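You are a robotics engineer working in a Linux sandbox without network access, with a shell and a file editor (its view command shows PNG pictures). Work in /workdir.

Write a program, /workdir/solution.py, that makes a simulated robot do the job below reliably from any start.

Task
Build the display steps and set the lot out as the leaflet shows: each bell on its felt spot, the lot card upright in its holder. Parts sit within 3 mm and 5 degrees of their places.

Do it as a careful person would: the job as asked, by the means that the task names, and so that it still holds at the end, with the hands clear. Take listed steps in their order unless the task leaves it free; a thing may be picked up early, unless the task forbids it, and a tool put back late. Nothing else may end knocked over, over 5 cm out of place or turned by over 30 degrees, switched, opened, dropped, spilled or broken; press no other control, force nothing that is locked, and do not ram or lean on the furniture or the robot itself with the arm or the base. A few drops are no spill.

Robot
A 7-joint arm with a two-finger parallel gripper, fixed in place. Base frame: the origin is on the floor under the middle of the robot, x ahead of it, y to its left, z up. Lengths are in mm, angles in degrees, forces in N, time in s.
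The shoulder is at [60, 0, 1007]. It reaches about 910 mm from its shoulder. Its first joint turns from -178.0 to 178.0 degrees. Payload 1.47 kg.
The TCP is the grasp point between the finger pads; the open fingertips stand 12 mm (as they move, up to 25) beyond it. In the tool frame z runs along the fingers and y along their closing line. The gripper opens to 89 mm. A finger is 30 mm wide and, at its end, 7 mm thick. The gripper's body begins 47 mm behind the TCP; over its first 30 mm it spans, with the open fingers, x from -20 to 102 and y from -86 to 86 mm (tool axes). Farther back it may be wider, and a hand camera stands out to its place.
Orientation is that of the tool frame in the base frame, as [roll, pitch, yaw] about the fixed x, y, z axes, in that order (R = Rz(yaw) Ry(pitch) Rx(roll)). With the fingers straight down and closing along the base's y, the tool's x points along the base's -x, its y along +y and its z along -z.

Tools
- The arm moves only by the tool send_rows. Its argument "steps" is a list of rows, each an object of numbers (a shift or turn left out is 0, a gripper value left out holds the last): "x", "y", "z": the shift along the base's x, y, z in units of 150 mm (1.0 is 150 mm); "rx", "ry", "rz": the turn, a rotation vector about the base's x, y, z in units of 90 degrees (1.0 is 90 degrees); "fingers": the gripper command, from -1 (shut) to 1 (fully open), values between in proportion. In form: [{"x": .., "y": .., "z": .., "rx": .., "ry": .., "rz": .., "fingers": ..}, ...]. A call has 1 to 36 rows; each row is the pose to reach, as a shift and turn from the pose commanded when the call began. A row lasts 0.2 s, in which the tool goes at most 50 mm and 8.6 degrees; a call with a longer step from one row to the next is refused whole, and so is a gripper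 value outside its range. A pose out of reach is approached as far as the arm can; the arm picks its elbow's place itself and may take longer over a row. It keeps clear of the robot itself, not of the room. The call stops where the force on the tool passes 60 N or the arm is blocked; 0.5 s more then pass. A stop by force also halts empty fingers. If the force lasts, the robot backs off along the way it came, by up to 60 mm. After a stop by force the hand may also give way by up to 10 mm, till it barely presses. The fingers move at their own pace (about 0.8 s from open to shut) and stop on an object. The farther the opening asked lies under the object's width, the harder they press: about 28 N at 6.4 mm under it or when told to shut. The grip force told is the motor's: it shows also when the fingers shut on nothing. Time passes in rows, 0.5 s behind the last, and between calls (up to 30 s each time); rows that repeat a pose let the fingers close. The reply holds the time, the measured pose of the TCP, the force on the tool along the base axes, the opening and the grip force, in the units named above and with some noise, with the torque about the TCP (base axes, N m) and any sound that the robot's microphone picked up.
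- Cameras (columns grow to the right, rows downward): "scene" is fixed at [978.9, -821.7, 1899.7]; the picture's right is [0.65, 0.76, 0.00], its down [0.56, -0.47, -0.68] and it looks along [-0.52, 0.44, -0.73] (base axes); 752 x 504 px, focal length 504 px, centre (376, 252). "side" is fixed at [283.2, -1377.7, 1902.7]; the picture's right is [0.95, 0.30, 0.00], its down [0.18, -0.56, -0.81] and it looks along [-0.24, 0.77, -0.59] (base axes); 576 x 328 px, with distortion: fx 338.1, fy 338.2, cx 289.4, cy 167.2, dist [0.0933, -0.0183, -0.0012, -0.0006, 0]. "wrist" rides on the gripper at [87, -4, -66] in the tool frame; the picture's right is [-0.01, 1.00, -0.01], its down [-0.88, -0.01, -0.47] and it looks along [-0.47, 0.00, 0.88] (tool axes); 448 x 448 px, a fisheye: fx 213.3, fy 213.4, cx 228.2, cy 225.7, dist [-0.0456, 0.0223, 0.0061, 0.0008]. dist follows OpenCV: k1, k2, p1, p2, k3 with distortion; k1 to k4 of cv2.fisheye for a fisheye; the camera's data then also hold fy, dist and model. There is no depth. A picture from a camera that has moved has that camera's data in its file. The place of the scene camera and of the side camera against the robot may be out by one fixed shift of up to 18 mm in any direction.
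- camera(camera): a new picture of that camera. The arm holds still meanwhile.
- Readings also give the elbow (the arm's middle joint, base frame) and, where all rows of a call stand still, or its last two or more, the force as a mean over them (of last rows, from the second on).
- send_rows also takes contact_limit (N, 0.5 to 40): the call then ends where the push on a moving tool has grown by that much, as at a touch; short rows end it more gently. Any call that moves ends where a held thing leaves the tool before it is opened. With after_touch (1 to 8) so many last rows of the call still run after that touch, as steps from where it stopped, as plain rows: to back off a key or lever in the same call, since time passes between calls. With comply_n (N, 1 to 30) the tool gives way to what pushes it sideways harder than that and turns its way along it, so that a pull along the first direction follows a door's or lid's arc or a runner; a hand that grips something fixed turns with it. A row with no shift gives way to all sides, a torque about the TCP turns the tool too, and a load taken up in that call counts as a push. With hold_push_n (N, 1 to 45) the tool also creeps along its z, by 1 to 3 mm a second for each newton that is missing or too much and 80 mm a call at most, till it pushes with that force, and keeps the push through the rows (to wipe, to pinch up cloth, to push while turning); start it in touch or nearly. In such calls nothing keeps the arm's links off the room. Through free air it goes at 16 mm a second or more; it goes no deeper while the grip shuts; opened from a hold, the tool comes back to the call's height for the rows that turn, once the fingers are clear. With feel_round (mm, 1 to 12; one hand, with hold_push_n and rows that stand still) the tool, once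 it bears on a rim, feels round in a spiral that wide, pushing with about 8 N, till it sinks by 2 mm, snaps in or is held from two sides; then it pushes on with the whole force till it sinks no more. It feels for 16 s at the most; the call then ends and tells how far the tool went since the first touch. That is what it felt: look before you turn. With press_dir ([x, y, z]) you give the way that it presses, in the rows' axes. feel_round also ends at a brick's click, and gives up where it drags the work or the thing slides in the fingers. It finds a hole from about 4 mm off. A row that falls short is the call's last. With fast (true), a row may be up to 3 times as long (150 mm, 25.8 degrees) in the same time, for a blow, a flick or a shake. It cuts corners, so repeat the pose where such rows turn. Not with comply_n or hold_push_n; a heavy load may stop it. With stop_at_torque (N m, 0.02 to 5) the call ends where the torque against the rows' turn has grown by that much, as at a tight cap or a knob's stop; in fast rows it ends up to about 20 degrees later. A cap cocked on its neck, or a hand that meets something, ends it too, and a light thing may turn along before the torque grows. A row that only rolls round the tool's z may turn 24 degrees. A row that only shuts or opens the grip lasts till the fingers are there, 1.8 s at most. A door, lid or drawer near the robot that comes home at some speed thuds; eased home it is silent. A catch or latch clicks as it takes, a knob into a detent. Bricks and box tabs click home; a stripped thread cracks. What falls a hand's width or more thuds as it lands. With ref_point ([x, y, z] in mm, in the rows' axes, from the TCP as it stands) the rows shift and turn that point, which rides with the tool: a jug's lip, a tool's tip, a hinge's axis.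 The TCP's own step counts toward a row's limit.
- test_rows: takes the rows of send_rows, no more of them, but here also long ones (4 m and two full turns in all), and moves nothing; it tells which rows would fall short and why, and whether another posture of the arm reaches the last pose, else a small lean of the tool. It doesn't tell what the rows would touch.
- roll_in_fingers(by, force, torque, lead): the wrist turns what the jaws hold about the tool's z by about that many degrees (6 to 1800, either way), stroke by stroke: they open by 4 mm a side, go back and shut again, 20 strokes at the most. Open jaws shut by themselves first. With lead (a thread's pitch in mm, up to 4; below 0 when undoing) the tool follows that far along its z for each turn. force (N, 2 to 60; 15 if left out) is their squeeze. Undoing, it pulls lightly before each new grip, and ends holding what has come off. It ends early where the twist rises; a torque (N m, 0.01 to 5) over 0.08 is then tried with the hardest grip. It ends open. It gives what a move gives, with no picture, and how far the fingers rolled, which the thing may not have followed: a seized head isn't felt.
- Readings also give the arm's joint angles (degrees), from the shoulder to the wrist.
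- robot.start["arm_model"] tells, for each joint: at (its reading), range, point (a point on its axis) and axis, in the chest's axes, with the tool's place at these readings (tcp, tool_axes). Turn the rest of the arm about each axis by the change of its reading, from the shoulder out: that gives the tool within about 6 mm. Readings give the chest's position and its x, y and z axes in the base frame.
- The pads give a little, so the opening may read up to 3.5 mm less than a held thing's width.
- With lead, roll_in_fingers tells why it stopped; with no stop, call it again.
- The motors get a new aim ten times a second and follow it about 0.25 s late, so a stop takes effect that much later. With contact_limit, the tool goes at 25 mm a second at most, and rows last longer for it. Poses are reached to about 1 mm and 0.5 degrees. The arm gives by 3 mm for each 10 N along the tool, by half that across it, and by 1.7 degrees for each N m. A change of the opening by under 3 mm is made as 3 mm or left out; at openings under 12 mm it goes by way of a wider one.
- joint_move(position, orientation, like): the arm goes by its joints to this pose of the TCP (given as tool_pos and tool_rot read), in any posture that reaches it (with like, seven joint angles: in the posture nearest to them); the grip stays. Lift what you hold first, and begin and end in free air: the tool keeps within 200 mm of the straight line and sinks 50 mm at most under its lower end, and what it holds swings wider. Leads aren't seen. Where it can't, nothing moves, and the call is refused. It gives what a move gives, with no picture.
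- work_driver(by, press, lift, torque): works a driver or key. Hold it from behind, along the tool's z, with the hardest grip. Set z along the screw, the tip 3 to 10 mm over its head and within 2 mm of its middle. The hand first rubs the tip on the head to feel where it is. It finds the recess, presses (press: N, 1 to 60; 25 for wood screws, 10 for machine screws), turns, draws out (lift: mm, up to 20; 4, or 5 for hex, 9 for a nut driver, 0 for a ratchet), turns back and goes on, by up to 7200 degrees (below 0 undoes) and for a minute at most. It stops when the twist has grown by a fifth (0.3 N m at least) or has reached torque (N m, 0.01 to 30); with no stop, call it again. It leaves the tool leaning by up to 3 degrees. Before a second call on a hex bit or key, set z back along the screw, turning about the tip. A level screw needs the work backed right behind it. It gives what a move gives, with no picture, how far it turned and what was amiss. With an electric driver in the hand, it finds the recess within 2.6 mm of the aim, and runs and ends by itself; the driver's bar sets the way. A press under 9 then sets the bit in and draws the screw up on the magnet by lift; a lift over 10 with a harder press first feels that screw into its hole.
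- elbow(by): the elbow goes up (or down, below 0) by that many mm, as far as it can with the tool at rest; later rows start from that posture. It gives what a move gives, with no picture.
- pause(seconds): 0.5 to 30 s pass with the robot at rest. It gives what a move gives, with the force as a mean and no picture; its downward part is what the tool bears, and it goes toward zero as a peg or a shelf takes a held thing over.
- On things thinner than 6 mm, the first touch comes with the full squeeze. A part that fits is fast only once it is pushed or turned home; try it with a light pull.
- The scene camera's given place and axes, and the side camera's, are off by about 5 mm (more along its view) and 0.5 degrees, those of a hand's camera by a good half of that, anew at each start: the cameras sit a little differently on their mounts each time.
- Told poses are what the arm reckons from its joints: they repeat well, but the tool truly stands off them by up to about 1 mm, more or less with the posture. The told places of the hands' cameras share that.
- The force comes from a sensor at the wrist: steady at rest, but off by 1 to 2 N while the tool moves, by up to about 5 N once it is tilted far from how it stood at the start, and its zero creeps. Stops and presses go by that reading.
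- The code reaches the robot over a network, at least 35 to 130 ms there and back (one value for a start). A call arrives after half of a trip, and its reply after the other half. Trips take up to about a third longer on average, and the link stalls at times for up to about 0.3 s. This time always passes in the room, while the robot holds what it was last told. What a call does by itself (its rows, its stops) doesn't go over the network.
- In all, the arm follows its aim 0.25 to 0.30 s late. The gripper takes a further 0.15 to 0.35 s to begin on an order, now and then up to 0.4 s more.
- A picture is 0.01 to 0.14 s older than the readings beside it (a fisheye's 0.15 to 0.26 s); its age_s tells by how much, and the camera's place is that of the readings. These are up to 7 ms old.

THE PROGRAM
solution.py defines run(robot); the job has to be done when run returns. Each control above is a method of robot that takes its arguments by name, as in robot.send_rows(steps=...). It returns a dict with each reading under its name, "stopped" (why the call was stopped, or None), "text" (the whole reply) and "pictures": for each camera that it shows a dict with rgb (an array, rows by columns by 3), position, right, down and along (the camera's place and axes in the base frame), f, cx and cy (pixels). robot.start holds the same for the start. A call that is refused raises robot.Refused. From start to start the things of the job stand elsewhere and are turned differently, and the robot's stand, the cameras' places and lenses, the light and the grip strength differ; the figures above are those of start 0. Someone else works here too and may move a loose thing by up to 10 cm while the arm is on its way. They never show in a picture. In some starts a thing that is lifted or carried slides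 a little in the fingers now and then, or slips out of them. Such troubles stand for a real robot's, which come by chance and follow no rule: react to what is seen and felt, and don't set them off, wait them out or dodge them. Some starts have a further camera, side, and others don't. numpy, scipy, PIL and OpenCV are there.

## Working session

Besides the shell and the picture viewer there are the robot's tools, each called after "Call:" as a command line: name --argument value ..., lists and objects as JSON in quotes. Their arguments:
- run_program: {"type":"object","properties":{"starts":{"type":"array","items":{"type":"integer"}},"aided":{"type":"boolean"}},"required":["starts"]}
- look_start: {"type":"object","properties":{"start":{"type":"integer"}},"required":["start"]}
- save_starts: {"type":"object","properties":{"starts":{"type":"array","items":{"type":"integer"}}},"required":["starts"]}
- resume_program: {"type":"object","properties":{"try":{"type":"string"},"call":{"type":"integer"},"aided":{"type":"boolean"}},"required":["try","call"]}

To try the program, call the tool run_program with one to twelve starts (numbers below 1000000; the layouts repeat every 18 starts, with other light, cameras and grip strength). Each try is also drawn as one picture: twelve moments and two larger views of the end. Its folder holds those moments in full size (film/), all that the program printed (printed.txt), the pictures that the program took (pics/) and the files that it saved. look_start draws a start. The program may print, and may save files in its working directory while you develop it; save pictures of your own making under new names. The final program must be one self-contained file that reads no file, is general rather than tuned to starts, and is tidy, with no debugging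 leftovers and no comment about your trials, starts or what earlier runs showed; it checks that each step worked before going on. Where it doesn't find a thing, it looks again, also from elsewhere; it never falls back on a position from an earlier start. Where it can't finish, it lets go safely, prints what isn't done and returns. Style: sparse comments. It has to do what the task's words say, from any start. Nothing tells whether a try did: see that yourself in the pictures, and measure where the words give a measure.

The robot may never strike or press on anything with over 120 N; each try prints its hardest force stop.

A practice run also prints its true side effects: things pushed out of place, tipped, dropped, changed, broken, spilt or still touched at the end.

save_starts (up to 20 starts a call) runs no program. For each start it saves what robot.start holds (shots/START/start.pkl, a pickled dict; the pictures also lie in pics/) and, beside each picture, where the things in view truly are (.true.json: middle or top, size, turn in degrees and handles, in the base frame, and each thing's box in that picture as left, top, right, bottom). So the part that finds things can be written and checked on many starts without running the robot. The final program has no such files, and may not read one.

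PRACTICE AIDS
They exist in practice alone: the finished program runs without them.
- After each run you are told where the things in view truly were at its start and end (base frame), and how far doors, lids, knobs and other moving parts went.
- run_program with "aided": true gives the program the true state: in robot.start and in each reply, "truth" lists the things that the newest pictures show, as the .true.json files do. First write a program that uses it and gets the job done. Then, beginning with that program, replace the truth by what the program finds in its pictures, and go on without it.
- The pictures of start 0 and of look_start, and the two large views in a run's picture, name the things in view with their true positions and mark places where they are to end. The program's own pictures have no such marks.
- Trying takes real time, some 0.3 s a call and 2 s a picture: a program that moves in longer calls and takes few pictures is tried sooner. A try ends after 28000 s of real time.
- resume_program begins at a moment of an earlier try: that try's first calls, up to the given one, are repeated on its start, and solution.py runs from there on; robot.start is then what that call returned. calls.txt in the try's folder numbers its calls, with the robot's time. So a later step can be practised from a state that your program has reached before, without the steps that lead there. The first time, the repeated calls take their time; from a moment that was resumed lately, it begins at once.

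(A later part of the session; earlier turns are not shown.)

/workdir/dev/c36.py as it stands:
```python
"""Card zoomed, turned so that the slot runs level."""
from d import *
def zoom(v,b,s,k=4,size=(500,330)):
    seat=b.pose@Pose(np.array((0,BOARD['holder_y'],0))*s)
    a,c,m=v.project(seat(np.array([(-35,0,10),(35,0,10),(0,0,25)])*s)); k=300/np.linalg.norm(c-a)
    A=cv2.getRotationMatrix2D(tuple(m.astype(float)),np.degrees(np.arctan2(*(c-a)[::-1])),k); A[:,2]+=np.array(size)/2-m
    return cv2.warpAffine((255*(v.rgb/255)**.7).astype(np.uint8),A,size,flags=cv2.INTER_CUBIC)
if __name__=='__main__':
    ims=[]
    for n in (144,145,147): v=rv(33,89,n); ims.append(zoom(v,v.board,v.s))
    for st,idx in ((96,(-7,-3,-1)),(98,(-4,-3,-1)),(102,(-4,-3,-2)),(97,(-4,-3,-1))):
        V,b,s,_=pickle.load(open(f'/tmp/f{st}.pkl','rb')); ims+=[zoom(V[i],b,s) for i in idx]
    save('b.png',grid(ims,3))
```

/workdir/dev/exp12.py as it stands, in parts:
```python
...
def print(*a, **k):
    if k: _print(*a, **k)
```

```bash
cd /workdir; cat src/80_job.py src/90_run.py
```

```text
# ---------------------------------------------------------------- the job

class Step:
    def __init__(self, name, seat):
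        self.name, self.seat = name, seat
        self.part = None  # set once it is done


class Job:
    def __init__(self, robot):
        self.arm = Arm(robot)
        self.kin = self.arm.kin
        self.scene = Scene(robot, self.arm)
        self.steps = []
        self.part = self.grasp = self.origin = None  # what the hand holds, how, and where it came from
        self.taken = self.held = None  # its pose in the tool frame, at first and now
        self.parking = None

    def list_steps(self):
        """Each part with its pose on the board, in the leaflet's order."""
        rows = [(y + CHEEK_Y, z - TENON) for y, z in zip(DOWELS, STEPS)]
        steps = [("cheek", (x, CHEEK_Y, -TENON)) for x in (-SPAN, SPAN)]
        steps += [("brace", (0, CHEEK_Y + np.mean(NOTCH[:2]), rows[2][1] - BRACE[2]))]
        steps += [("tread", (0, y, z)) for y, z in rows]
        for (y, z), names in list(zip(rows, self.scene.plan))[::-1]:
            steps += [(name, (k * FELT[0], y, z + TREAD[2] + FELT[2])) for k, name in zip((-1, 0, 1), names)]
        steps += [("card", (0, BOARD["holder_y"], 0))]
        return [Step(name, Pose(np.array(place) * self.scene.scale)) for name, place in steps]

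    # -------- choosing a grasp

    def above(self, tool, rise):
        return self.kin.within_reach(tool + upward(tool) * rise)

    def best_pose(self, part, poses, grasp):
        """The pose of the part at which the hand has most room and reach, or None."""
        others = [t for t in self.scene.things if t is not part]
        options = []
        for pose in poses:
            tool = pose @ grasp.pose
            room = clearance(tool + upward(tool) * grasp.feel, grasp.opening, others)
            twist = abs(wrap(azimuth(tool.R[:, 0]) - self.kin.bearing(tool.p)))
            if room > 2:
                options.append((min(room, 20) - twist / 40, pose, tool))
        for _, pose, tool in sorted(options, key=lambda option: -option[0]):
            raised = tool + (Z * 100 - heading(self.kin.bearing(tool.p)) * 24)
            if self.kin.posture(raised, tool + Z * 40, tool) is not None:
                return pose
        return None

    def ways(self, part, seat):
        """Ways to move a part, the simplest first: leans to take it and to set it down, holds, and poses to end in."""
        kind, board, scale = part.kind, self.scene.board.pose, self.scene.scale
        if kind in BELLS and part.fallen:  # it is set down tilted and rights itself
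            yield np.add(STAND_UP, (part.pose.tilt, 0)), HOLDS[kind], alike(kind, board @ seat)
        else:
            yield zip(LEANS, LEANS), HOLDS[kind], alike(kind, board @ seat)
        if kind == "brace" and part.fallen:
            yield zip(LEANS[:5], LEANS), EDGEWAYS, [board @ Pose(pose.p * scale, pose.R) for pose in EASEL]
        if kind == "cheek":
            spots = [board @ Pose(np.array(PARKING) * scale, turn(Z * angle)) for angle in range(0, 360, 15)]
            leans = sorted(SIDEWAYS, key=lambda lean: abs(lean - part.pose.tilt))
            yield zip(leans, leans), HOLDS[kind][2:], spots
            if part.fallen:
                flat = Pose(Z * CHEEK_X * scale, turn(Y * np.copysign(90, -part.pose.R[2, 0]))) @ Pose((0, -10, -50))
                for leans, holds in FLATWAYS:
                    yield zip(leans, leans), holds, [spot @ flat for spot in spots]

    def choose_grasps(self, part, seat):
        """How to take a part, how to set it down, and where to park it if it cannot go straight to its seat."""
        poses = [part.pose] if part.fallen and part.kind in BELLS else alike(part.kind, part.pose)
        for detour, (pairs, holds, ends) in enumerate(self.ways(part, seat)):
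            for leans, hold in itertools.product(pairs, holds):
                first, last = (Grasp(part.kind, hold, lean, self.scene.scale) for lean in leans)
                start = self.best_pose(part, poses, first)
                end = start and self.best_pose(part, ends, last)
                if end:
                    part.pose = start
                    return first, last, end if detour else None
        return None

    # -------- picking up

    def pick(self, step):
        scene = self.scene
        if scene.lacks(step.name):
            scene.search(step.name)
        for part in sorted(scene.loose(step.name), key=lambda t: (
                not (t.askew or scene.over_board(t)), -round(t.pose.tilt), np.linalg.norm(t.pose.p - self.kin.shoulder))):
            choice = self.choose_grasps(part, step.seat)
            if choice:
                break
        try:
            if not choice:
                raise Trouble(f"there is no way to grip the {part.name}")
            grasp, self.grasp, self.parking = choice
            tare = self.take(part, grasp)
        except Trouble:
            scene.forget(part)
            raise
        self.part, self.origin = part, self.parking or part.pose
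        self.taken = self.held = self.arm.pose.inv @ part.pose @ Pose(R=turn(Y * (self.grasp.lean - grasp.lean)))
        self.lift(tare + (1.3 if part.kind == "card" else 3))

    def lift(self, limit):
        """Draws the part out of its tray, unless the tray comes along."""
        arm, part, tool = self.arm, self.part, self.arm.aim
        arm.move(tool + Z * 20, step=10)
        if arm.load > limit:
            arm.rest()
        if arm.load > limit:
            arm.move(tool, step=4)
            self.part = None
            self.let_go()
            raise Trouble(f"the {part.name} was stuck in its rack")
        arm.move(tool + Z * 30, tool + Z * 40, self.above(tool, 100), step=20)

    def take(self, part, grasp):
        """Closes the fingers on a part. Tells the load that the empty hand read."""
        scene, arm = self.scene, self.arm
        scene.travel(self.above(part.pose @ grasp.pose, 110), part.pose @ grasp.pose)
        arm.grip(grasp.opening)
        views = []
        for rise in (110, 45):
            arm.move(self.above(part.pose @ grasp.pose, rise), step=20)
            views.append(scene.look())
            if not scene.confirm(part, views):
                raise Trouble(f"the {part.name} is not where it was")
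        tare = arm.load
        self.reach_round(part, grasp)
        idle = arm.twist
        arm.grip(grasp.squeeze)
        arm.rest()
        if abs(arm.width - grasp.width) > min(3, 0.6 * grasp.width):
            arm.grip(grasp.opening)
            raise Trouble(f"the fingers missed the {part.name}")
        for _ in range(6):
            if part.kind == "card" and abs(arm.twist - idle) > 0.05:  # twisted, it would jam in its rack
                arm.move(arm.aim.turned(Z * np.copysign(0.7, arm.twist - idle), grasp.pad))
        frame = grasp.frame(arm.pose)
        if part.kind in BELLS:
            part.pose = part.pose + frame.R @ Y * -frame.inv(part.pose.p)[1]
        else:
            fit(part, [scene.look()], (0.5, 1, 0, 0, 0, 0.5), scene.things, frame=frame)
        return tare

    def reach_round(self, part, grasp):
        """Feels the open fingers down on both sides of a part."""
        arm, tool = self.arm, part.pose @ grasp.pose + -self.arm.lag
        up, rolled = upward(tool), part.fallen and part.kind in BELLS
        arm.move(tool + up * 40)
        near = 8
        if part.fallen or part.askew:  # it may lie close to a rim
            arm.grip(grasp.width + 7)
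            near = 24 if rolled else 14
        if not arm.move(tool + up * near, step=5, contact_limit=6):
            raise Trouble(f"the fingers met something above the {part.name}")
        if part.kind == "tread":  # the gaps beside it only take fingers that are nearly shut
            self.sink(tool + up * 8)
            arm.grip(grasp.width + 1)
        self.sink(tool)
        if rolled:
            self.make_room(part, tool, (5, -5, 10, -10, 16, -16), enough=9)
        elif part.kind == "tread" and not part.askew:
            self.make_room(part, tool, (4, -3.2), enough=2)

    def sink(self, tool):
        """Brings the open fingers down to a pose, or to just above what stops them."""
        if not self.arm.move(tool, step=2, contact_limit=6):
            self.arm.move(Pose(self.arm.pose.p + upward(tool), tool.R))

    def make_room(self, part, tool, shifts, enough):
        """Nudges the part between the fingers aside till they sink near enough to their pose."""
        arm, start = self.arm, part.pose
        inward = tool.R[:, 1] * np.copysign(1, (self.scene.trays.get("treads", tool.p) - tool.p) @ tool.R[:, 1])
        for shift in np.outer(shifts, inward):
            height = arm.aim.p[2] - tool.p[2]
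            if height < enough:
                return
            part.pose = start + shift
            arm.move(tool + (shift + Z * (height + 0.5)), step=2, contact_limit=6)
            self.sink(tool + shift)

    # -------- setting down

    @property
    def holding(self):
        return self.part is not None and self.arm.width > (self.grasp.width + self.grasp.squeeze) / 2

    def sight(self):
        """Measures the held part, which may have slid, in a new view."""
        part, view = self.part, self.scene.look()
        if not self.holding:
            raise Trouble("the part slipped out of the fingers")
        part.pose = view.tool @ self.held
        if part.kind in SLIDE:
            self.refit(part, view)
            self.held = view.tool.inv @ part.pose
        return view

    def refit(self, part, view):
        """Fits the held part from where it was, from short slides and, if none fits well, from long ones."""
        frame = self.grasp.frame(view.tool)
        along, down, about, farthest = SLIDE[part.kind]
        sag = 2 if part.kind == "cheek" and self.grasp.width > 20 else 0
        tilts = [0 * Y] + [3 * Y, -3 * Y] * (about > 1) + [3 * X, -3 * X] * bool(sag)

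        def fitted(pose, doubt, play):
            part.pose = pose
            return fit(part, [view], (play, 0.5, down, sag, about, 0.3), self.scene.things, frame=frame) - doubt, part.pose

        tried = [fitted(part.pose, 0.04, along)]
        for drop in np.arange(0, farthest + 1, 3.5):
            far = drop > 8
            if far and best(tried)[0] > 0.8:
                break
            for shift, tilt in itertools.product((0, 0.13, -0.13, 0.26, -0.26) if far else [0], tilts):
                slid = frame @ Pose((X * shift - Z) * drop, turn(tilt)) @ frame.inv @ view.tool @ self.taken
                tried.append(fitted(slid, 0.04 * (drop > 0 or tilt.any()) + 0.04 * far, along + far))
        part.support, part.pose = best(tried)

    def goal(self, seat):
        return self.scene.board.pose @ seat @ self.held.inv

    def place(self, step):
        scene, arm, part = self.scene, self.arm, self.part
        turned = self.best_pose(part, alike(part.kind, scene.board.pose @ step.seat), self.grasp)
        if turned is None:
            raise Trouble(f"the place of the {part.name} is out of reach")
        seat = scene.board.pose.inv @ turned
        depth = DEPTHS.get(part.kind, 0) * scene.scale
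        part.pose = arm.pose @ self.held
        scene.travel(self.above(self.goal(seat), depth + 60), self.goal(seat), load=part)
        scene.follow_board(self.sight())
        arm.move(self.above(self.goal(seat), arm.aim.p[2] - self.goal(seat).p[2]))
        arm.move(self.above(self.goal(seat), depth + 35), step=15)
        arm.move(self.goal(seat) + Z * (depth + 20), step=5, contact_limit=4)
        before = scene.board.pose
        scene.follow_board(self.sight())
        if np.linalg.norm(scene.board.pose.p - before.p) > 8:
            raise Trouble("the board has been moved")
        if part.kind in JOINTS:
            self.insert(seat, depth)
        elif part.kind == "card":
            self.slot_in(seat, depth)
        elif not -9 < self.lower(self.goal(seat) + -arm.lag) < 15:
            raise Trouble(f"the {part.name} did not come to stand on its felt")
        tool, step.part, self.part = arm.aim, part, None
        part.pose, part.askew = scene.board.pose @ step.seat, False
        scene.board.riders.append(part)
        self.let_go()
        if self.grasp.lean > 60 or not self.make_good(step, seat, tool):
            self.inspect([step])

    def make_good(self, step, seat, tool):
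        """Checks a part from just above it, and corrects a bell or the card. True once it sits well."""
        for _ in range(6):
            views = [self.scene.look()]
            self.scene.confirm(self.scene.board, views)
            if self.sits_well(step, views, close=True):
                return True
            if step.part.kind in JOINTS or not step.part.seen:
                break
            self.set_right(step.part, seat, tool)
            self.let_go()
        return False

    def let_go(self):
        arm = self.arm
        for gap in (5.5, 6.3):  # a card is first given just the room to settle on its edge
            if arm.width < 3.5:
                arm.grip(gap)
                arm.rest()
        arm.grip(self.grasp.opening)
        arm.move(self.above(arm.aim, 25), self.above(arm.aim, 60), step=12)

    def set_right(self, part, seat, tool):
        """Grips a part again: a bell is shifted onto its felt; the card is set upright and drawn off the holder's top."""
        arm, error = self.arm, np.zeros(3)
        if part.kind in BELLS:
            tool = self.scene.board.pose @ seat @ self.grasp.pose
            error = (part.pose.p - self.scene.board.pose(seat.p)) * [1, 1, 0]
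        else:
            self.scene.travel(tool + Z * 50, tool)
        arm.move(tool + (error + Z * 50), tool + (error + Z * 40), step=10)
        tool, tare = tool + -arm.lag, arm.force
        if not arm.move(tool + error, step=5, contact_limit=6):
            return
        arm.grip(0)
        if part.kind in BELLS:
            arm.move(tool + (error + Z * 4), tool + Z * 6, step=3)
            self.lower(tool)
        elif abs(part.slope) > 4:
            self.draw_along(tool + Z, self.scene.board.pose.R[:, 0] * np.copysign(13, -part.slope), tare)

    def lower(self, aim, step=2.0):
        """Slides over to above an aim and goes down till it touches. Tells how far above the aim that is."""
        arm = self.arm
        arm.move(aim + Z * (arm.pose.p[2] - aim.p[2] - 0.5), step=1)
        arm.move(aim + Z * -11, step=step, contact_limit=4)
        return arm.pose.p[2] - aim.p[2]

    def insert(self, seat, depth):
        """Lowers a part into its joints; where it lands on their rim, slides it about till it sinks."""
        arm, part = self.arm, self.part
        allowance, play = JOINTS[part.kind]
        for i in (0, 0, 1, -1, 2, -2, 3, -3):
            along, across, _ = self.grasp.frame(self.goal(seat)).R.T
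            aim = self.goal(seat) + along * i * play
            if not arm.move(aim + Z * (depth + 18), aim + Z * (depth + 6), step=5, contact_limit=4):
                raise Trouble(f"something is in the way of the {part.name}")
            aim = aim + -arm.lag
            if any(self.lower(aim + across * j * 0.6) < allowance for j in (0, 1, -1, 2, -2, 3, -3)):
                arm.move(arm.aim + Z * -10, step=2, contact_limit=6)
                self.scene.follow_board(self.sight())
                if part.pose.p[2] - self.scene.board.pose(seat.p)[2] < allowance + 2.5:
                    return
            arm.move(arm.aim + Z * (aim.p[2] + depth + 20 - arm.aim.p[2]), step=8)
            self.scene.follow_board(self.sight())
        raise Trouble(f"the {part.name} did not go in")

    def slot_in(self, seat, depth):
        """Feels the card into its slot by one corner, draws that to the slot's end and turns the card level."""
        arm, goal = self.arm, self.goal(seat)
        for side in (1, -1):
            along, across, _ = self.grasp.frame(goal).R.T * side
            corner = goal.inv(self.scene.board.pose(seat.p) + along * CARD[0] * self.scene.scale)
            aim = goal.turned(across * 14, corner) + along * -8
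            if self.kin.posture(aim + Z * (depth + 18), aim) is not None:
                break
        arm.move(aim + (Z * (depth + 18) - across * 3), step=8)
        tare, rim = arm.force, self.lower(aim + across * -3, step=1.2)
        if not any(self.lower(aim + across * j, step=1.2) < rim - 3.5 for j in np.arange(-1.5, 3.1, 0.5)):
            raise Trouble("the card did not find its slot")
        aim = Pose(arm.pose.p + Z * 1.5, aim.R)
        slide = max(rim - depth - 1, 0)
        end = aim.inv(aim(corner) + turn(across * 14) @ Z * (depth - 1.5 - slide))
        for length, gap in ((15, 0.4), (9, 0), (6, -0.4)):
            aim = self.draw_along(aim, along * length, tare) + along * -gap
            arm.move(aim)
            arm.send([aim.turned(across * -angle, end) for angle in range(1, 15)], contact_limit=4)
            if angle_between(arm.pose.R[:, 2], goal.R[:, 2]) < 3:  # else its other corner has met the holder
                break
        arm.move(arm.aim + Z * -depth, step=1.2, contact_limit=4)

    def draw_along(self, aim, way, tare):
        """Eases the card off the walls of its slot and draws it to the slot's end. Tells where the tool got to."""
        arm, across = self.arm, np.cross(Z, unit(way))
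        for _ in range(5):
            arm.move(aim, step=1.5)
            push = (arm.force - tare) @ across
            if abs(push) < 0.7:
                break
            aim += across * np.copysign(0.4, push)
        arm.move(aim + way, step=0.7, contact_limit=3)
        return Pose(arm.pose.p, aim.R)

    # -------- checking

    def sits_well(self, step, views, close):
        """Whether a part is in its place; a close look from just above it allows a stricter test."""
        part, target = step.part, self.scene.board.pose @ step.seat
        if part.kind == "card":
            if close and self.scene.lean_of(part, target, views) > 3.5:
                return False
            self.scene.lean_of(part, target, [self.scene.face(target)], COCKED)
            return part.seen and abs(part.slope) < 4
        seen = self.scene.confirm(part, views)
        error = target.inv @ part.pose
        return seen and np.linalg.norm(error.p[:2]) < (1.5 if close else 2.4) and (part.kind in BELLS or abs(error.yaw) < 3)

    def inspect(self, steps):
        """Looks at the stand from three sides, then closer at what seems amiss, and reopens those steps."""
        for step in self.amiss(steps, 300, 0):
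            if self.amiss([step], 220, 180):
                self.scene.board.riders.remove(step.part)
                step.part = None

    def amiss(self, steps, height, phase):
        scene, found = self.scene, []
        self.arm.grip(OPEN)
        views = scene.look_around(scene.board.pose(np.mean([step.seat.p for step in steps], 0)), height, height / 3, phase)
        scene.confirm(scene.board, views)
        for step in steps:
            step.part.pose = scene.board.pose @ step.seat
            views.sort(key=lambda view: len(visible_edges(view, step.part, scene.things)[0]))
            if not self.sits_well(step, views, close=False):
                found.append(step)
        return found

    def recover(self):
        """Gets the hand clear after a mishap, and notes a part that has slipped out."""
        self.arm.rest()
        if self.part and not self.holding:
            self.part.pose = self.arm.pose @ self.held
            self.scene.forget(self.part)
            self.arm.grip(self.grasp.opening)
            self.part = None
        if self.scene.things and clearance(self.arm.aim, OPEN, [t for t in self.scene.things if t is not self.part]) < 120:
            self.arm.move(self.above(self.arm.aim, 35), self.above(self.arm.aim, 70), step=12)

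    def put_back(self):
        arm, part = self.arm, self.part
        tool, part.pose = self.origin @ self.held.inv, arm.pose @ self.held
        self.scene.travel(self.above(tool, 100), tool, load=part)
        arm.move(self.above(tool, 100))
        self.sight()
        tool = self.origin @ self.held.inv
        if arm.move(tool + Z * 40, tool + Z * 8, step=5, contact_limit=6):
            arm.move(tool + Z * -6, step=1.5, contact_limit=4)
        part.pose, self.part = self.origin, None
        if self.parking:
            part.askew = part.kind == "brace"
        self.let_go()

    def carry_out(self, step):
        for attempt in range(10):
            try:
                if self.part and attempt % 2 == 0:  # it may sit badly in the fingers
                    self.put_back()
                if self.part is None:
                    self.pick(step)
                if self.parking:
                    self.put_back()
                else:
                    self.place(step)
            except Trouble as trouble:
                print(f"Setting the {step.name}: {trouble}.")
                self.recover()
                if isinstance(trouble, Missing):
                    break
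            if step.part:
                return
        if self.part:
            self.put_back()

    def run(self):
        self.scene.survey()
        self.steps = self.list_steps()
        for _ in range(3):
            for step in self.steps:
                if step.part is None:
                    self.carry_out(step)
                if step.part is None and step.name in JOINTS:
                    raise Trouble(f"the {step.name} could not be set in its place")
            self.inspect([step for step in self.steps if step.part and step.name not in JOINTS])
            if all(step.part for step in self.steps):
                return
        raise Trouble("not all of the lot could be set out")

    def withdraw(self):
        self.recover()
        if self.part:
            self.put_back()


def run(robot):
    job = Job(robot)
    try:
        job.run()
        print("The steps are built and the lot is set out.")
    except Trouble as trouble:
        left = [step.name for step in job.steps if step.part is None]
        print(f"Stopped because {trouble}. Not done: {', '.join(left) or 'all of it'}.")
    try:
        job.withdraw()
    except Trouble as trouble:
        print(f"The hand could not be taken clear: {trouble}.")
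```

View /workdir/runs/039_start107/film.png

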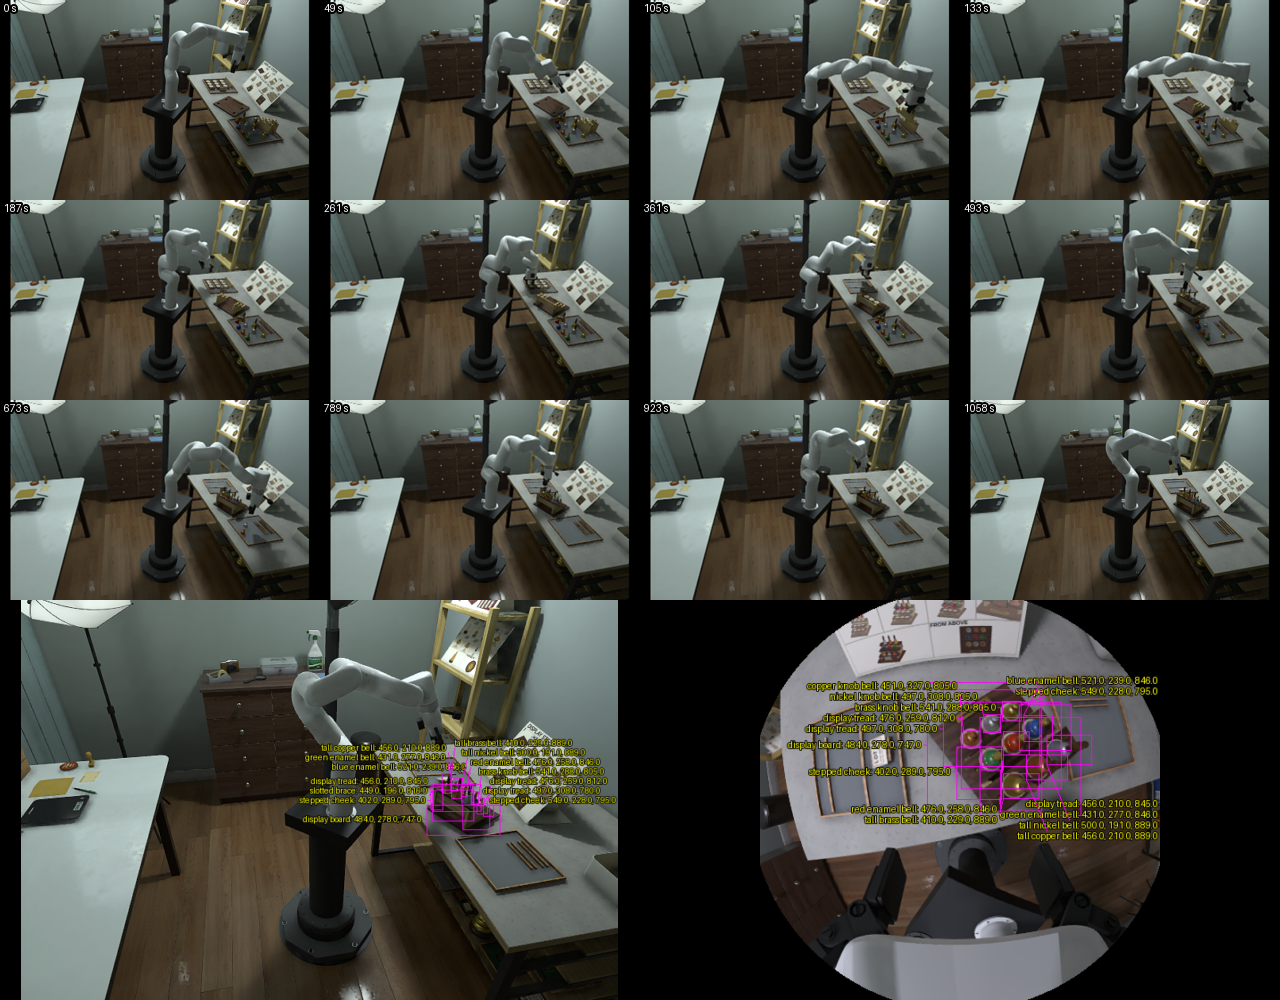

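View /workdir/runs/039_start114/film.png

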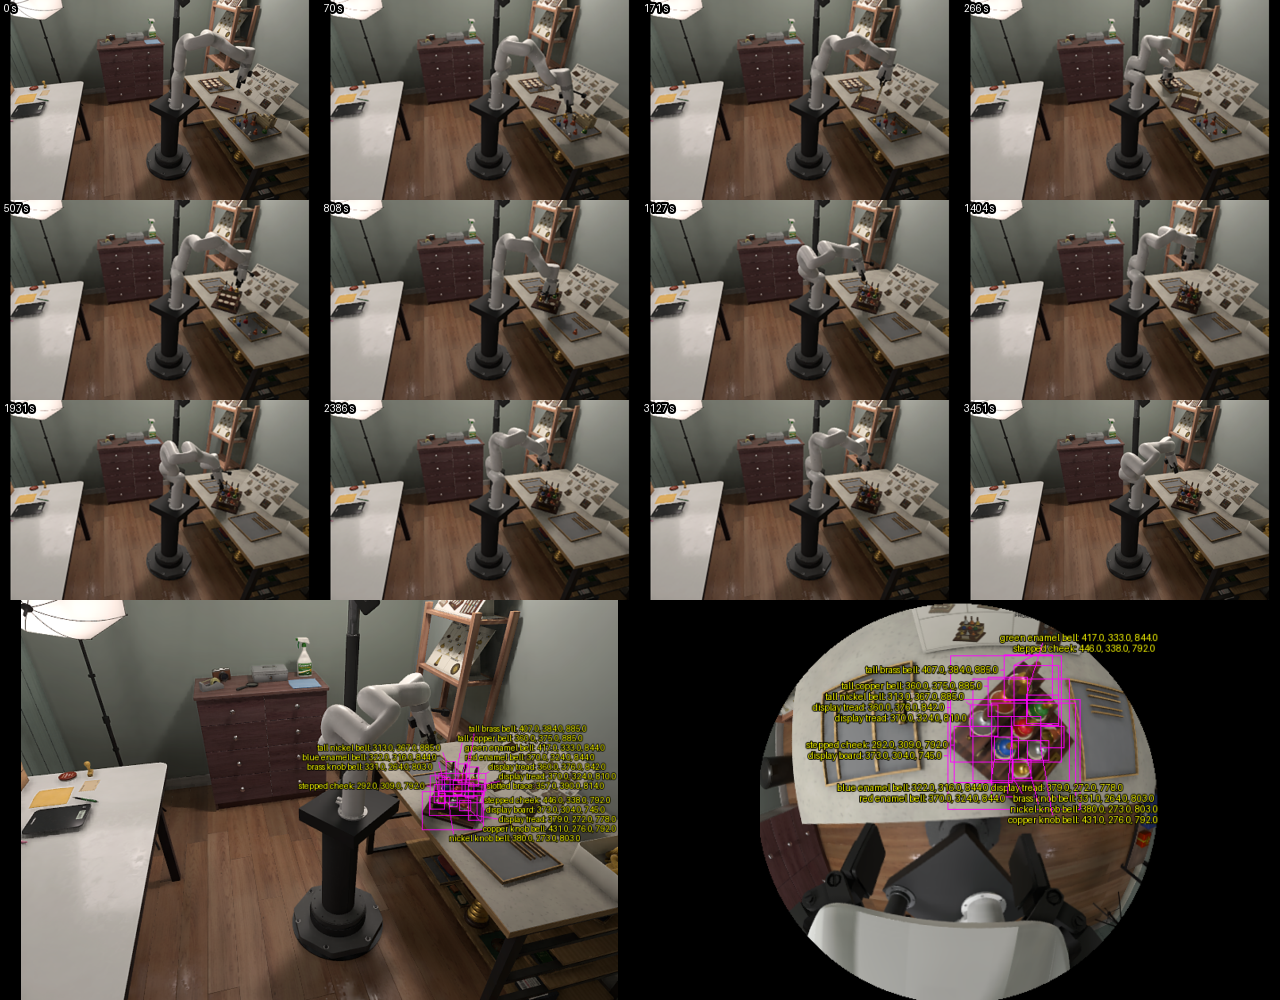

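```bash
cd /workdir; head -5 runs/039_start114/calls.txt; grep -n -i "left\|stop" runs/039_start114/calls.txt | grep -v "touch" | head -20; echo; grep -n -i "left" runs/039_start107/calls.txt | head; ls runs/039_start114/pics | wc -l; ls runs/039_start107/pics | tail -30; cat dev/fin.py dev/mont.py
```

```text
1 0.8 s send_rows
2 4.5 s joint_move
3 5.6 s pause
4 5.7 s camera
5 7.1 s joint_move

900
782_wrist.json
782_wrist.png
787_wrist.json
787_wrist.png
790_wrist.json
790_wrist.png
794_wrist.json
794_wrist.png
797_wrist.json
797_wrist.png
800_wrist.json
800_wrist.png
803_wrist.json
803_wrist.png
806_wrist.json
806_wrist.png
809_wrist.json
809_wrist.png
812_wrist.json
812_wrist.png
818_wrist.json
818_wrist.png
823_wrist.json
823_wrist.png
831_wrist.json
831_wrist.png
836_wrist.json
836_wrist.png
841_wrist.json
841_wrist.png
from d import *
import json, glob as _g
def final_views(run,st):
    """Views of a try without logs, with the camera's mount calibrated anew."""
    P=sorted(_g.glob(rdir(run,st)+'/pics/*_wrist.png'),key=lambda p:int(p.split('/')[-1].split('_')[0])); m=Pose(); V=[]
    for p in P:
        pic=json.load(open(p[:-4]+'.json')); pic['rgb']=cv2.imread(p)[...,::-1].copy(); V.append(View(pic,None,OPEN,m))
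    s0=load_start(st); rel=(toolpose(s0).inv@View(s0['pictures']['wrist'],None,OPEN,m).told).inv
    for v in V: v.tool=v.told@rel
    b,s=find_board(V[1:4]); s=calibrate(b,s,V[1:10],(8,6,4,3,2,2,2))
    return V,b,s
"""mont.py RUN START i j k ...: wrist pictures by index (negative from the end)."""
import sys,glob,cv2,numpy as np
run,s=int(sys.argv[1]),int(sys.argv[2])
P=sorted(glob.glob(f'/workdir/runs/{run:03d}_start{s}/pics/*_wrist.png'),key=lambda p:int(p.split('/')[-1].split('_')[0]))
ims=[]
for i in map(int,sys.argv[3:]):
    im=cv2.resize(cv2.imread(P[i]),(500,500),interpolation=cv2.INTER_CUBIC); cv2.putText(im,f"{i}:"+P[i].split('/')[-1][:3],(5,25),0,0.8,(0,0,255),2); ims.append(im)
while len(ims)%3: ims.append(ims[0]*0)
cv2.imwrite('/workdir/out/a.png',np.vstack([np.hstack(ims[k:k+3]) for k in range(0,len(ims),3)]))
print(len(P))
```

```bash
cd /workdir; grep -h "slipped" runs/0[12][0-9]_*/printed.txt runs/03*/printed.txt | sort | uniq -c | sort -rn; echo; grep -l "card: the part slipped" runs/*/printed.txt; ls -d runs/* | wc -l
```

```text
     13 Setting the cheek: the part slipped out of the fingers.
     10 Setting the tread: the part slipped out of the fingers.
      9 Setting the card: the part slipped out of the fingers.
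      7 Setting the blue enamel: the part slipped out of the fingers.
      6 Setting the red enamel: the part slipped out of the fingers.
      5 Setting the green enamel: the part slipped out of the fingers.
      2 Setting the copper knob: the part slipped out of the fingers.
      2 Setting the brace: the part slipped out of the fingers.
      1 tread the part slipped out of the fingers
      1 brace the part slipped out of the fingers
      1 Setting the nickel knob: the part slipped out of the fingers.
      1 Setting the brass knob: the part slipped out of the fingers.

runs/017_start14/printed.txt
runs/018_start19/printed.txt
runs/021_start54/printed.txt
runs/022_start63/printed.txt
runs/025_start58/printed.txt
runs/033_start94/printed.txt
runs/038_start104/printed.txt
runs/039_start107/printed.txt
runs/039_start114/printed.txt
168
```

```bash
cd /workdir; for r in 017_start14 018_start19 021_start54 022_start63 025_start58 033_start94 038_start104; do echo "== $r"; grep -i -A6 "card: the part slipped" runs/$r/printed.txt | cut -c1-150; tail -1 runs/$r/printed.txt | cut -c1-150; done; cat dev/d.py; sed -n 1,12p runs/039_start107/pics/782_wrist.json | head -c 900
```

```text
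== 017_start14
Setting the card: the part slipped out of the fingers.
[]
[]
== 018_start19
Setting the card: the part slipped out of the fingers.
The steps are built and the lot is set out.
The steps are built and the lot is set out.
== 021_start54
Setting the card: the part slipped out of the fingers.
The steps are built and the lot is set out.
The steps are built and the lot is set out.
== 022_start63
Setting the card: the part slipped out of the fingers.
Setting the card: the card is not where it was.
Setting the card: the card is not where it was.
Setting the card: the card is not where it was.
Setting the card: the card was not found.
Setting the card: the card was not found.
Setting the card: the card was not found.
Stopped because not all of the lot could be set out. Not done: card.
== 025_start58
Setting the card: the part slipped out of the fingers.
Setting the card: the card is not where it was.
Setting the card: the card is not where it was.
Setting the card: the card is not where it was.
Setting the card: the card is not where it was.
Setting the card: the card is not where it was.
Setting the card: the card is not where it was.
Stopped because not all of the lot could be set out. Not done: card.
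== 033_start94
Setting the card: the part slipped out of the fingers.
The steps are built and the lot is set out.
The steps are built and the lot is set out.
== 038_start104
Setting the card: the part slipped out of the fingers.
Setting the card: the card was not found.
Setting the card: the card was not found.
Setting the card: the card was not found.
Stopped because not all of the lot could be set out. Not done: card.
Stopped because not all of the lot could be set out. Not done: card.
import glob as _g, time
from common import *
_src=''.join(open(f).read() for f in sorted(_g.glob('/workdir/src/[1-8]*.py')))
open('/tmp/core.py','w').write(_src)
exec(compile(_src,'/tmp/core.py','exec'))
IDS=[0,1,2,3,4,5,6,7,8,10,11,13]
def toolpose(r): return Pose(r['tool_pos'],Rotation.from_euler('xyz',r['tool_rot'],degrees=True).as_matrix())
def data(i,run=7):
    d=pickle.load(open(f'/workdir/runs/{run:03d}_start{i}/data.pkl','rb')); m=Pose(); V={}
    for v in d['views']: V.setdefault(v['tag'],[]).append(View(v['pic'],toolpose(v['reply']),v['reply']['grip_width'],m))
    return d['truth'],V,m
def tpose(t,dz=0): return Pose([*t['centre'][:2],(t['foot_top_z'][0]+t['centre'][2]-t['size'][2]/2)/2+dz],turn(Z*t['yaw']))
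def tscale(T): return sum(max(t['size'][:2]) for t in T if t['name'] in('display board','slotted brace'))/424
def overlay(view,things,k=2,others=None,crop=None):
    im=cv2.resize((255*(view.rgb/255)**.75).astype(np.uint8),None,fx=k,fy=k,interpolation=cv2.INTER_CUBIC)
    for t in things:
        p,tg=visible_edges(view,t,things if others is None else others)
        o,s,_=measure_edges(view,p,tg,3)
        for q,g in zip(view.project(p),s*np.exp(-(o/1.2)**2)):
            cv2.circle(im,tuple(np.round(((q+.5)*k-.5)*8).astype(int)),6,(0,255,255) if g>.4 else (255,0,255),-1,cv2.LINE_AA,3)
    if crop:
        c=view.project(things[0].pose(things[0].shape.boxes.reshape(-1,3).mean(0)))*k; w,h=crop
        x=int(np.clip(c[0]-w/2,0,im.shape[1]-w));y=int(np.clip(c[1]-h/2,0,im.shape[0]-h)); im=im[y:y+h,x:x+w]
    return im
def calib(i):
    T,V,m=data(i); f=f'/workdir/out/cal{i}.pkl'
    b,s,mp,mR=pickle.load(open(f,'rb')); m.p,m.R=mp,mR
    return T,V,Thing('board',board_shape(s),Pose(*b)),s
def rdir(run,start): return f'/workdir/runs/{run:03d}_start{start}'
def rv(run,start,n):
    d=pickle.load(open(rdir(run,start)+f'/v{n:03d}.pkl','rb')); s=d['scale']
    v=View(d['pic'],Pose(*d['tool']),d['width'],Pose(*d['mount'])); v.s=s; v.truth=d['truth']; v.white=d['white']; v.call=d['call']; v.n=n
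    v.things=[Thing(nm,leaflet_shape() if nm=='leaflet' else shape_of(nm.split()[-1],s),Pose(p,R)) for nm,p,R,_ in d['things']]
    if v.things: v.board=v.things[0]; v.board.riders=[t for t,x in zip(v.things,d['things']) if x[3]]
    v.part=None
    if d['held']: v.part=v.things[d['held'][0]]; v.held=Pose(*d['held'][1:]); v.part.pose=v.tool@v.held
    return v
def show(v,things=None,k=2,box=None):
    im=overlay(v,[t for t in v.things if t not in v.board.riders] if things is None else things,k,v.things)
    if box: im=im[int(box[1]*k):int(box[3]*k),int(box[0]*k):int(box[2]*k)].copy()
    cv2.putText(im,'v%d'%v.n,(4,16),0,.6,(255,255,0),2); return im
HALF=dict(cheek=59.5,brace=24.6,tread=4.3,knob=22,enamel=31.5,tall=42,board=-3,card=26)
def nviews(run,start): return len(_g.glob(rdir(run,start)+'/v*.pkl'))
def true_of(v,t):
    c=t.pose(Z*HALF[t.kind]*v.s)
    m=[x for x in v.truth or [] if all(w in x['name'] for w in t.name.split())]
    return (min(m,key=lambda x:np.linalg.norm(x['centre']-c)),c) if m else (None,c)
def scene_of(v,run,st):
    d=pickle.load(open(rdir(run,st)+f'/v{v.n:03d}.pkl','rb')); sc=Scene.__new__(Scene); sc.kin=Kinematics(load_start(0))
    sc.board,sc.things,sc.scale,sc.white,sc.plan,sc.trays,sc.last_seen=v.board,list(v.things),v.s,v.white,d['plan'],d['trays'],{'x':0}
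    return sc
{"position": [385.9, 401.2, 1009.6], "right": [0.8369, -0.5473, 0.0007], "down": [-0.5438, -0.8313, 0.115], "along": [-0.0624, -0.0966, -0.9933], "f": 203.1, "cx": 223.5, "cy": 224.2, "fy": 203.2, "dist": [-0.0239, 0.0332, 0.0044, 0.0014], "model": "fisheye", "age_s": 0.237}
```

Call:
save_starts --starts '[106,107,108,109,110,111,112,113,114,115]'

```text
shots/106: start.pkl, pics/000_scene.true.json, pics/000_wrist.true.json, pics/000_side.true.json
shots/107: start.pkl, pics/000_scene.true.json, pics/000_wrist.true.json, pics/000_side.true.json
shots/108: start.pkl, pics/000_scene.true.json, pics/000_wrist.true.json, pics/000_side.true.json
shots/109: start.pkl, pics/000_scene.true.json, pics/000_wrist.true.json, pics/000_side.true.json
shots/110: start.pkl, pics/000_scene.true.json, pics/000_wrist.true.json, pics/000_side.true.json
shots/111: start.pkl, pics/000_scene.true.json, pics/000_wrist.true.json, pics/000_side.true.json
shots/112: start.pkl, pics/000_scene.true.json, pics/000_wrist.true.json, pics/000_side.true.json
shots/113: start.pkl, pics/000_scene.true.json, pics/000_wrist.true.json, pics/000_side.true.json
shots/114: start.pkl, pics/000_scene.true.json, pics/000_wrist.true.json, pics/000_side.true.json
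shots/115: start.pkl, pics/000_scene.true.json, pics/000_wrist.true.json, pics/000_side.true.json
```

```bash
cd /workdir/dev; cat c43.py; python3 c43.py 39 106 108 109 110 111 112 113 115
```

```text
"""c43.py RUN starts...: last edge-on view (cyan upright, red 5 degrees) and last front view of the card, from the pictures alone."""
from fin import *
from c36 import zoom
import sys
from multiprocessing import Pool
run=int(sys.argv[1])
def one(st):
    V,b,s=final_views(run,st); V=V[-30:]
    rows=[(y+CHEEK_Y,z-TENON) for y,z in zip(DOWELS,STEPS)]
    parts=[("cheek",(x,CHEEK_Y,-TENON)) for x in(-SPAN,SPAN)]+[("tread",(0,y,z)) for y,z in rows]
    parts+=[(kind,(k*52,y,z+9.4)) for (y,z),kind in zip(rows,BELLS) for k in(-1,0,1)]
    b.riders=[Thing(n,shape_of(n,s),b.pose@Pose(np.array(p)*s)) for n,p in parts]; things=[b]+b.riders
    sc=Scene.__new__(Scene); sc.board,sc.things=b,things; sc.follow_board(V[-3]); sc.confirm(b,V[-4:])
    S=lambda:b.pose@Pose(np.array((0,BOARD['holder_y'],0))*s); seat=S()
    E=[v for v in V if np.linalg.norm(seat.inv(v.tool.p)[:2])<16 and abs(seat.inv(v.pose.p)[1])<14 and 95<seat.inv(v.tool.p)[2]<135]
    F=[v for v in V if np.linalg.norm(seat.inv(v.pose.p)[:2]-(0,-100))<10 and seat.inv(v.pose.p)[2]<215]
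    if not E or not F: return '%d no card'%st,np.zeros((240,1114,3),np.uint8)
    f=F[-1]; fit(b,[f],FLAT,things,(3,2,2)); seat=S(); c=Thing('card',card_shape(s),seat); sc.lean_of(c,seat,[f],COCKED)
    sup=fit(c,[f],(3,.2,.5,5,8,.2),things,(3,2,2),seat+Z*5); e=seat.inv@c.pose; front=zoom(f,b,s,size=(364,240))
    v=E[-1]; fit(b,[v],FLAT,things,(3,2,2)); seat=S(); eye=seat.inv(v.pose.p); sg=np.sign(eye[0]); ln0=sc.lean_of(c,seat,[v])
    xs=np.arange(-92,58,.2)*sg; ys=np.arange(-18,18,.15); G=np.stack([*np.meshgrid(xs,ys),np.full((len(ys),len(xs)),10*s)],-1)
    px=v.project(seat(G.reshape(-1,3))).reshape(len(ys),len(xs),2).astype(np.float32)
    im=cv2.remap(v.rgb.astype(np.uint8),px[...,0],px[...,1],cv2.INTER_CUBIC)
    for ln,col in((0,(0,255,255)),(5,(255,0,0)),(-5,(255,0,0))):
        for x in(-35,-20,0,20,35):
            p=np.array((x*s,45*s*np.radians(ln),50*s)); q=eye+(p-eye)*(eye[2]-10*s)/(eye[2]-p[2])
            cv2.circle(im,(int((q[0]*sg+92)/.2),int((q[1]+18)/.15)),2,col,-1)
    cv2.putText(im,str(st),(4,18),0,.6,(255,255,255),2)
    return '%d front %.2f offset %s slope %.1f lean %.1f'%(st,sup,(e(Z*25*s)-Z*25*s).round(1),turn_of(e.R)[1],ln0),np.hstack([im,front])
R=Pool(2).map(one,map(int,sys.argv[2:]))
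for t,_ in R: print(t)
ims=[im for _,im in R]; ims+=[ims[0]*0]*(len(ims)%2)
save('b.png',cv2.resize(grid(ims,2),None,fx=.8,fy=.8,interpolation=cv2.INTER_AREA))
106 front 0.94 offset [ 1.  -0.6 -0.3] slope -0.3 lean 1.3
108 front 0.96 offset [0.6 0.3 0.1] slope -0.2 lean 0.1
109 front 0.94 offset [-0.2  0.9  0.2] slope 0.5 lean 3.6
110 front 0.86 offset [ 1.1 -1.4  0.3] slope -0.2 lean 4.1
111 front 0.94 offset [ 0.6 -0.3 -0.3] slope 0.1 lean 2.3
112 front 0.93 offset [-1.1 -0.9 -0.2] slope -0.2 lean 0.2
113 front 0.94 offset [ 0.7 -0.9 -0. ] slope -0.1 lean 0.3
115 front 0.92 offset [-0.1 -0.8  0.1] slope -0.6 lean 1.9
```

```bash
cd /workdir; python3 - <<'E'
import json,glob
for s in (107,114):
    P=sorted(glob.glob(f'runs/039_start{s}/pics/*_wrist.json'),key=lambda p:int(p.split('/')[-1].split('_')[0]))
    print(s,len(P))
    for i,p in enumerate(P):
        if (s==107 and i>105) or (s==114 and 105<i<215):
            j=json.load(open(p)); print(i,p.split('/')[-1].split('_')[0],[round(x) for x in j['position']],end=' | ')
    print()
E
```

```text
107 156
106 621 [276, 605, 1009] | 107 624 [183, 539, 1009] | 108 629 [424, 537, 967] | 109 632 [425, 536, 902] | 110 640 [425, 537, 857] | 111 650 [385, 401, 1010] | 112 655 [379, 516, 1010] | 113 658 [274, 470, 1010] | 114 662 [560, 1, 1197] | 115 666 [494, 250, 1197] | 116 669 [311, 432, 1197] | 117 672 [319, 563, 1040] | 118 675 [208, 592, 1039] | 119 678 [218, 479, 1039] | 120 681 [299, 512, 970] | 121 686 [305, 397, 969] | 122 691 [411, 442, 970] | 123 700 [475, 148, 1049] | 124 705 [540, 298, 1064] | 125 710 [376, 308, 1050] | 126 716 [386, 401, 1009] | 127 721 [380, 514, 1009] | 128 724 [275, 470, 1009] | 129 728 [560, 1, 1197] | 130 731 [493, 250, 1198] | 131 734 [310, 432, 1197] | 132 738 [319, 562, 1040] | 133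 741 [208, 592, 1039] | 134 744 [217, 479, 1039] | 135 747 [300, 512, 969] | 136 752 [306, 397, 970] | 137 757 [411, 442, 969] | 138 765 [476, 148, 1050] | 139 770 [540, 300, 1064] | 140 775 [377, 308, 1049] | 141 782 [386, 401, 1010] | 142 787 [379, 515, 1010] | 143 790 [274, 470, 1009] | 144 794 [560, 1, 1197] | 145 797 [494, 249, 1198] | 146 800 [311, 432, 1197] | 147 803 [318, 563, 1039] | 148 806 [208, 593, 1039] | 149 809 [218, 479, 1039] | 150 812 [299, 511, 969] | 151 818 [306, 396, 969] | 152 823 [410, 442, 970] | 153 831 [476, 148, 1049] | 154 836 [540, 299, 1064] | 155 841 [377, 307, 1049] | 
114 448
106 601 [393, 179, 1078] | 107 606 [394, 178, 921] | 108 613 [394, 179, 960] | 109 619 [772, 118, 967] | 110 622 [772, 117, 902] | 111 637 [611, 72, 1008] | 112 640 [686, 158, 1007] | 113 644 [580, 200, 1008] | 114 649 [676, 128, 934] | 115 652 [674, 129, 869] | 116 658 [552, -50, 1008] | 117 661 [644, 18, 1008] | 118 664 [549, 81, 1008] | 119 669 [673, 130, 932] | 120 672 [673, 129, 867] | 121 704 [443, 208, 1156] | 122 709 [443, 208, 945] | 123 720 [436, 171, 1048] | 124 725 [485, 327, 1048] | 125 730 [322, 320, 1047] | 126 736 [384, 335, 1057] | 127 741 [423, 280, 998] | 128 747 [467, 226, 967] | 129 753 [441, 188, 1010] | 130 761 [437, 204, 1007] | 131 766 [461, 309, 1022] | 132 771 [356, 313, 1007] | 133 780 [435, 210, 1007] | 134 785 [446, 309, 1022] | 135 790 [347, 320, 1007] | 136 798 [435, 210, 1007] | 137 803 [446, 309, 1022] | 138 809 [347, 321, 1007] | 139 817 [435, 211, 1007] | 140 822 [446, 310, 1022] | 141 827 [346, 320, 1007] | 142 836 [435, 210, 1007] | 143 841 [446, 310, 1022] | 144 846 [347, 320, 1007] | 145 854 [434, 210, 1007] | 146 859 [445, 309, 1022] | 147 864 [347, 320, 1007] | 148 873 [170, 500, 1007] | 149 878 [112, 599, 1007] | 150 881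 [38, 511, 1007] | 151 887 [278, 582, 967] | 152 890 [279, 583, 902] | 153 897 [278, 582, 857] | 154 908 [272, 438, 1067] | 155 913 [239, 548, 1007] | 156 918 [147, 479, 1007] | 157 923 [560, 0, 1198] | 158 926 [493, 248, 1197] | 159 929 [310, 432, 1197] | 160 934 [300, 572, 967] | 161 937 [285, 571, 902] | 162 945 [283, 420, 1067] | 163 950 [254, 532, 1007] | 164 955 [160, 466, 1008] | 165 959 [560, 0, 1197] | 166 962 [493, 251, 1197] | 167 965 [311, 433, 1197] | 168 970 [300, 574, 966] | 169 973 [285, 573, 901] | 170 982 [284, 422, 1068] | 171 987 [255, 532, 1007] | 172 992 [160, 467, 1008] | 173 996 [559, 0, 1197] | 174 999 [493, 249, 1196] | 175 1002 [310, 432, 1198] | 176 1007 [300, 573, 966] | 177 1010 [287, 576, 901] | 178 1018 [287, 424, 1067] | 179 1023 [257, 536, 1007] | 180 1028 [163, 471, 1007] | 181 1032 [559, 0, 1197] | 182 1035 [493, 249, 1197] | 183 1039 [310, 432, 1198] | 184 1044 [300, 573, 966] | 185 1047 [286, 576, 901] | 186 1055 [286, 424, 1067] | 187 1060 [257, 535, 1007] | 188 1065 [163, 470, 1008] | 189 1069 [560, 1, 1197] | 190 1072 [493, 250, 1196] | 191 1075 [310, 432, 1197] | 192 1080 [300, 573, 967] | 193 1083 [286, 574, 901] | 194 1091 [285, 422, 1067] | 195 1096 [256, 532, 1007] | 196 1102 [162, 468, 1008] | 197 1106 [560, 1, 1197] | 198 1109 [493, 249, 1197] | 199 1112 [310, 432, 1197] | 200 1117 [299, 574, 966] | 201 1120 [289, 577, 902] | 202 1128 [287, 426, 1068] | 203 1133 [258, 537, 1008] | 204 1138 [163, 471, 1007] | 205 1142 [560, 0, 1197] | 206 1145 [493, 249, 1197] | 207 1148 [310, 432, 1196] | 208 1153 [299, 574, 968] | 209 1156 [290, 579, 902] | 210 1164 [288, 428, 1067] | 211 1170 [259, 539, 1007] | 212 1175 [165, 473, 1007] | 213 1179 [560, 0, 1197] | 214 1182 [494, 250, 1197] | 
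```

```bash
cd /workdir; sed -n 636,650p runs/039_start107/calls.txt; echo; sed -n 893,908p runs/039_start114/calls.txt; python3 dev/mont.py 39 114 153 154 155 160 127 128; cp out/a.png out/a114.png; python3 dev/mont.py 39 107 110 111 112 117 120 122
```

```text
636 856.6 s camera
637 858.2 s send_rows
638 860.2 s joint_move
639 862.5 s send_rows
640 863.6 s pause
641 863.8 s camera
642 867.3 s pause
643 869.9 s send_rows
644 870.8 s send_rows
645 871.9 s send_rows
646 873.4 s joint_move
647 874.4 s send_rows
648 875.6 s pause
649 875.7 s camera
650 876.8 s send_rows

893 1371.2 s joint_move
894 1372.5 s send_rows
895 1373.5 s pause
896 1373.6 s camera
897 1377.2 s send_rows
898 1379.6 s joint_move
899 1380.7 s pause
900 1380.8 s camera
901 1382.2 s joint_move
902 1383.3 s pause
903 1383.4 s camera
904 1385.6 s joint_move
905 1386.7 s pause
906 1386.8 s camera
907 1389.9 s joint_move
908 1392.8 s send_rows
448
156
```

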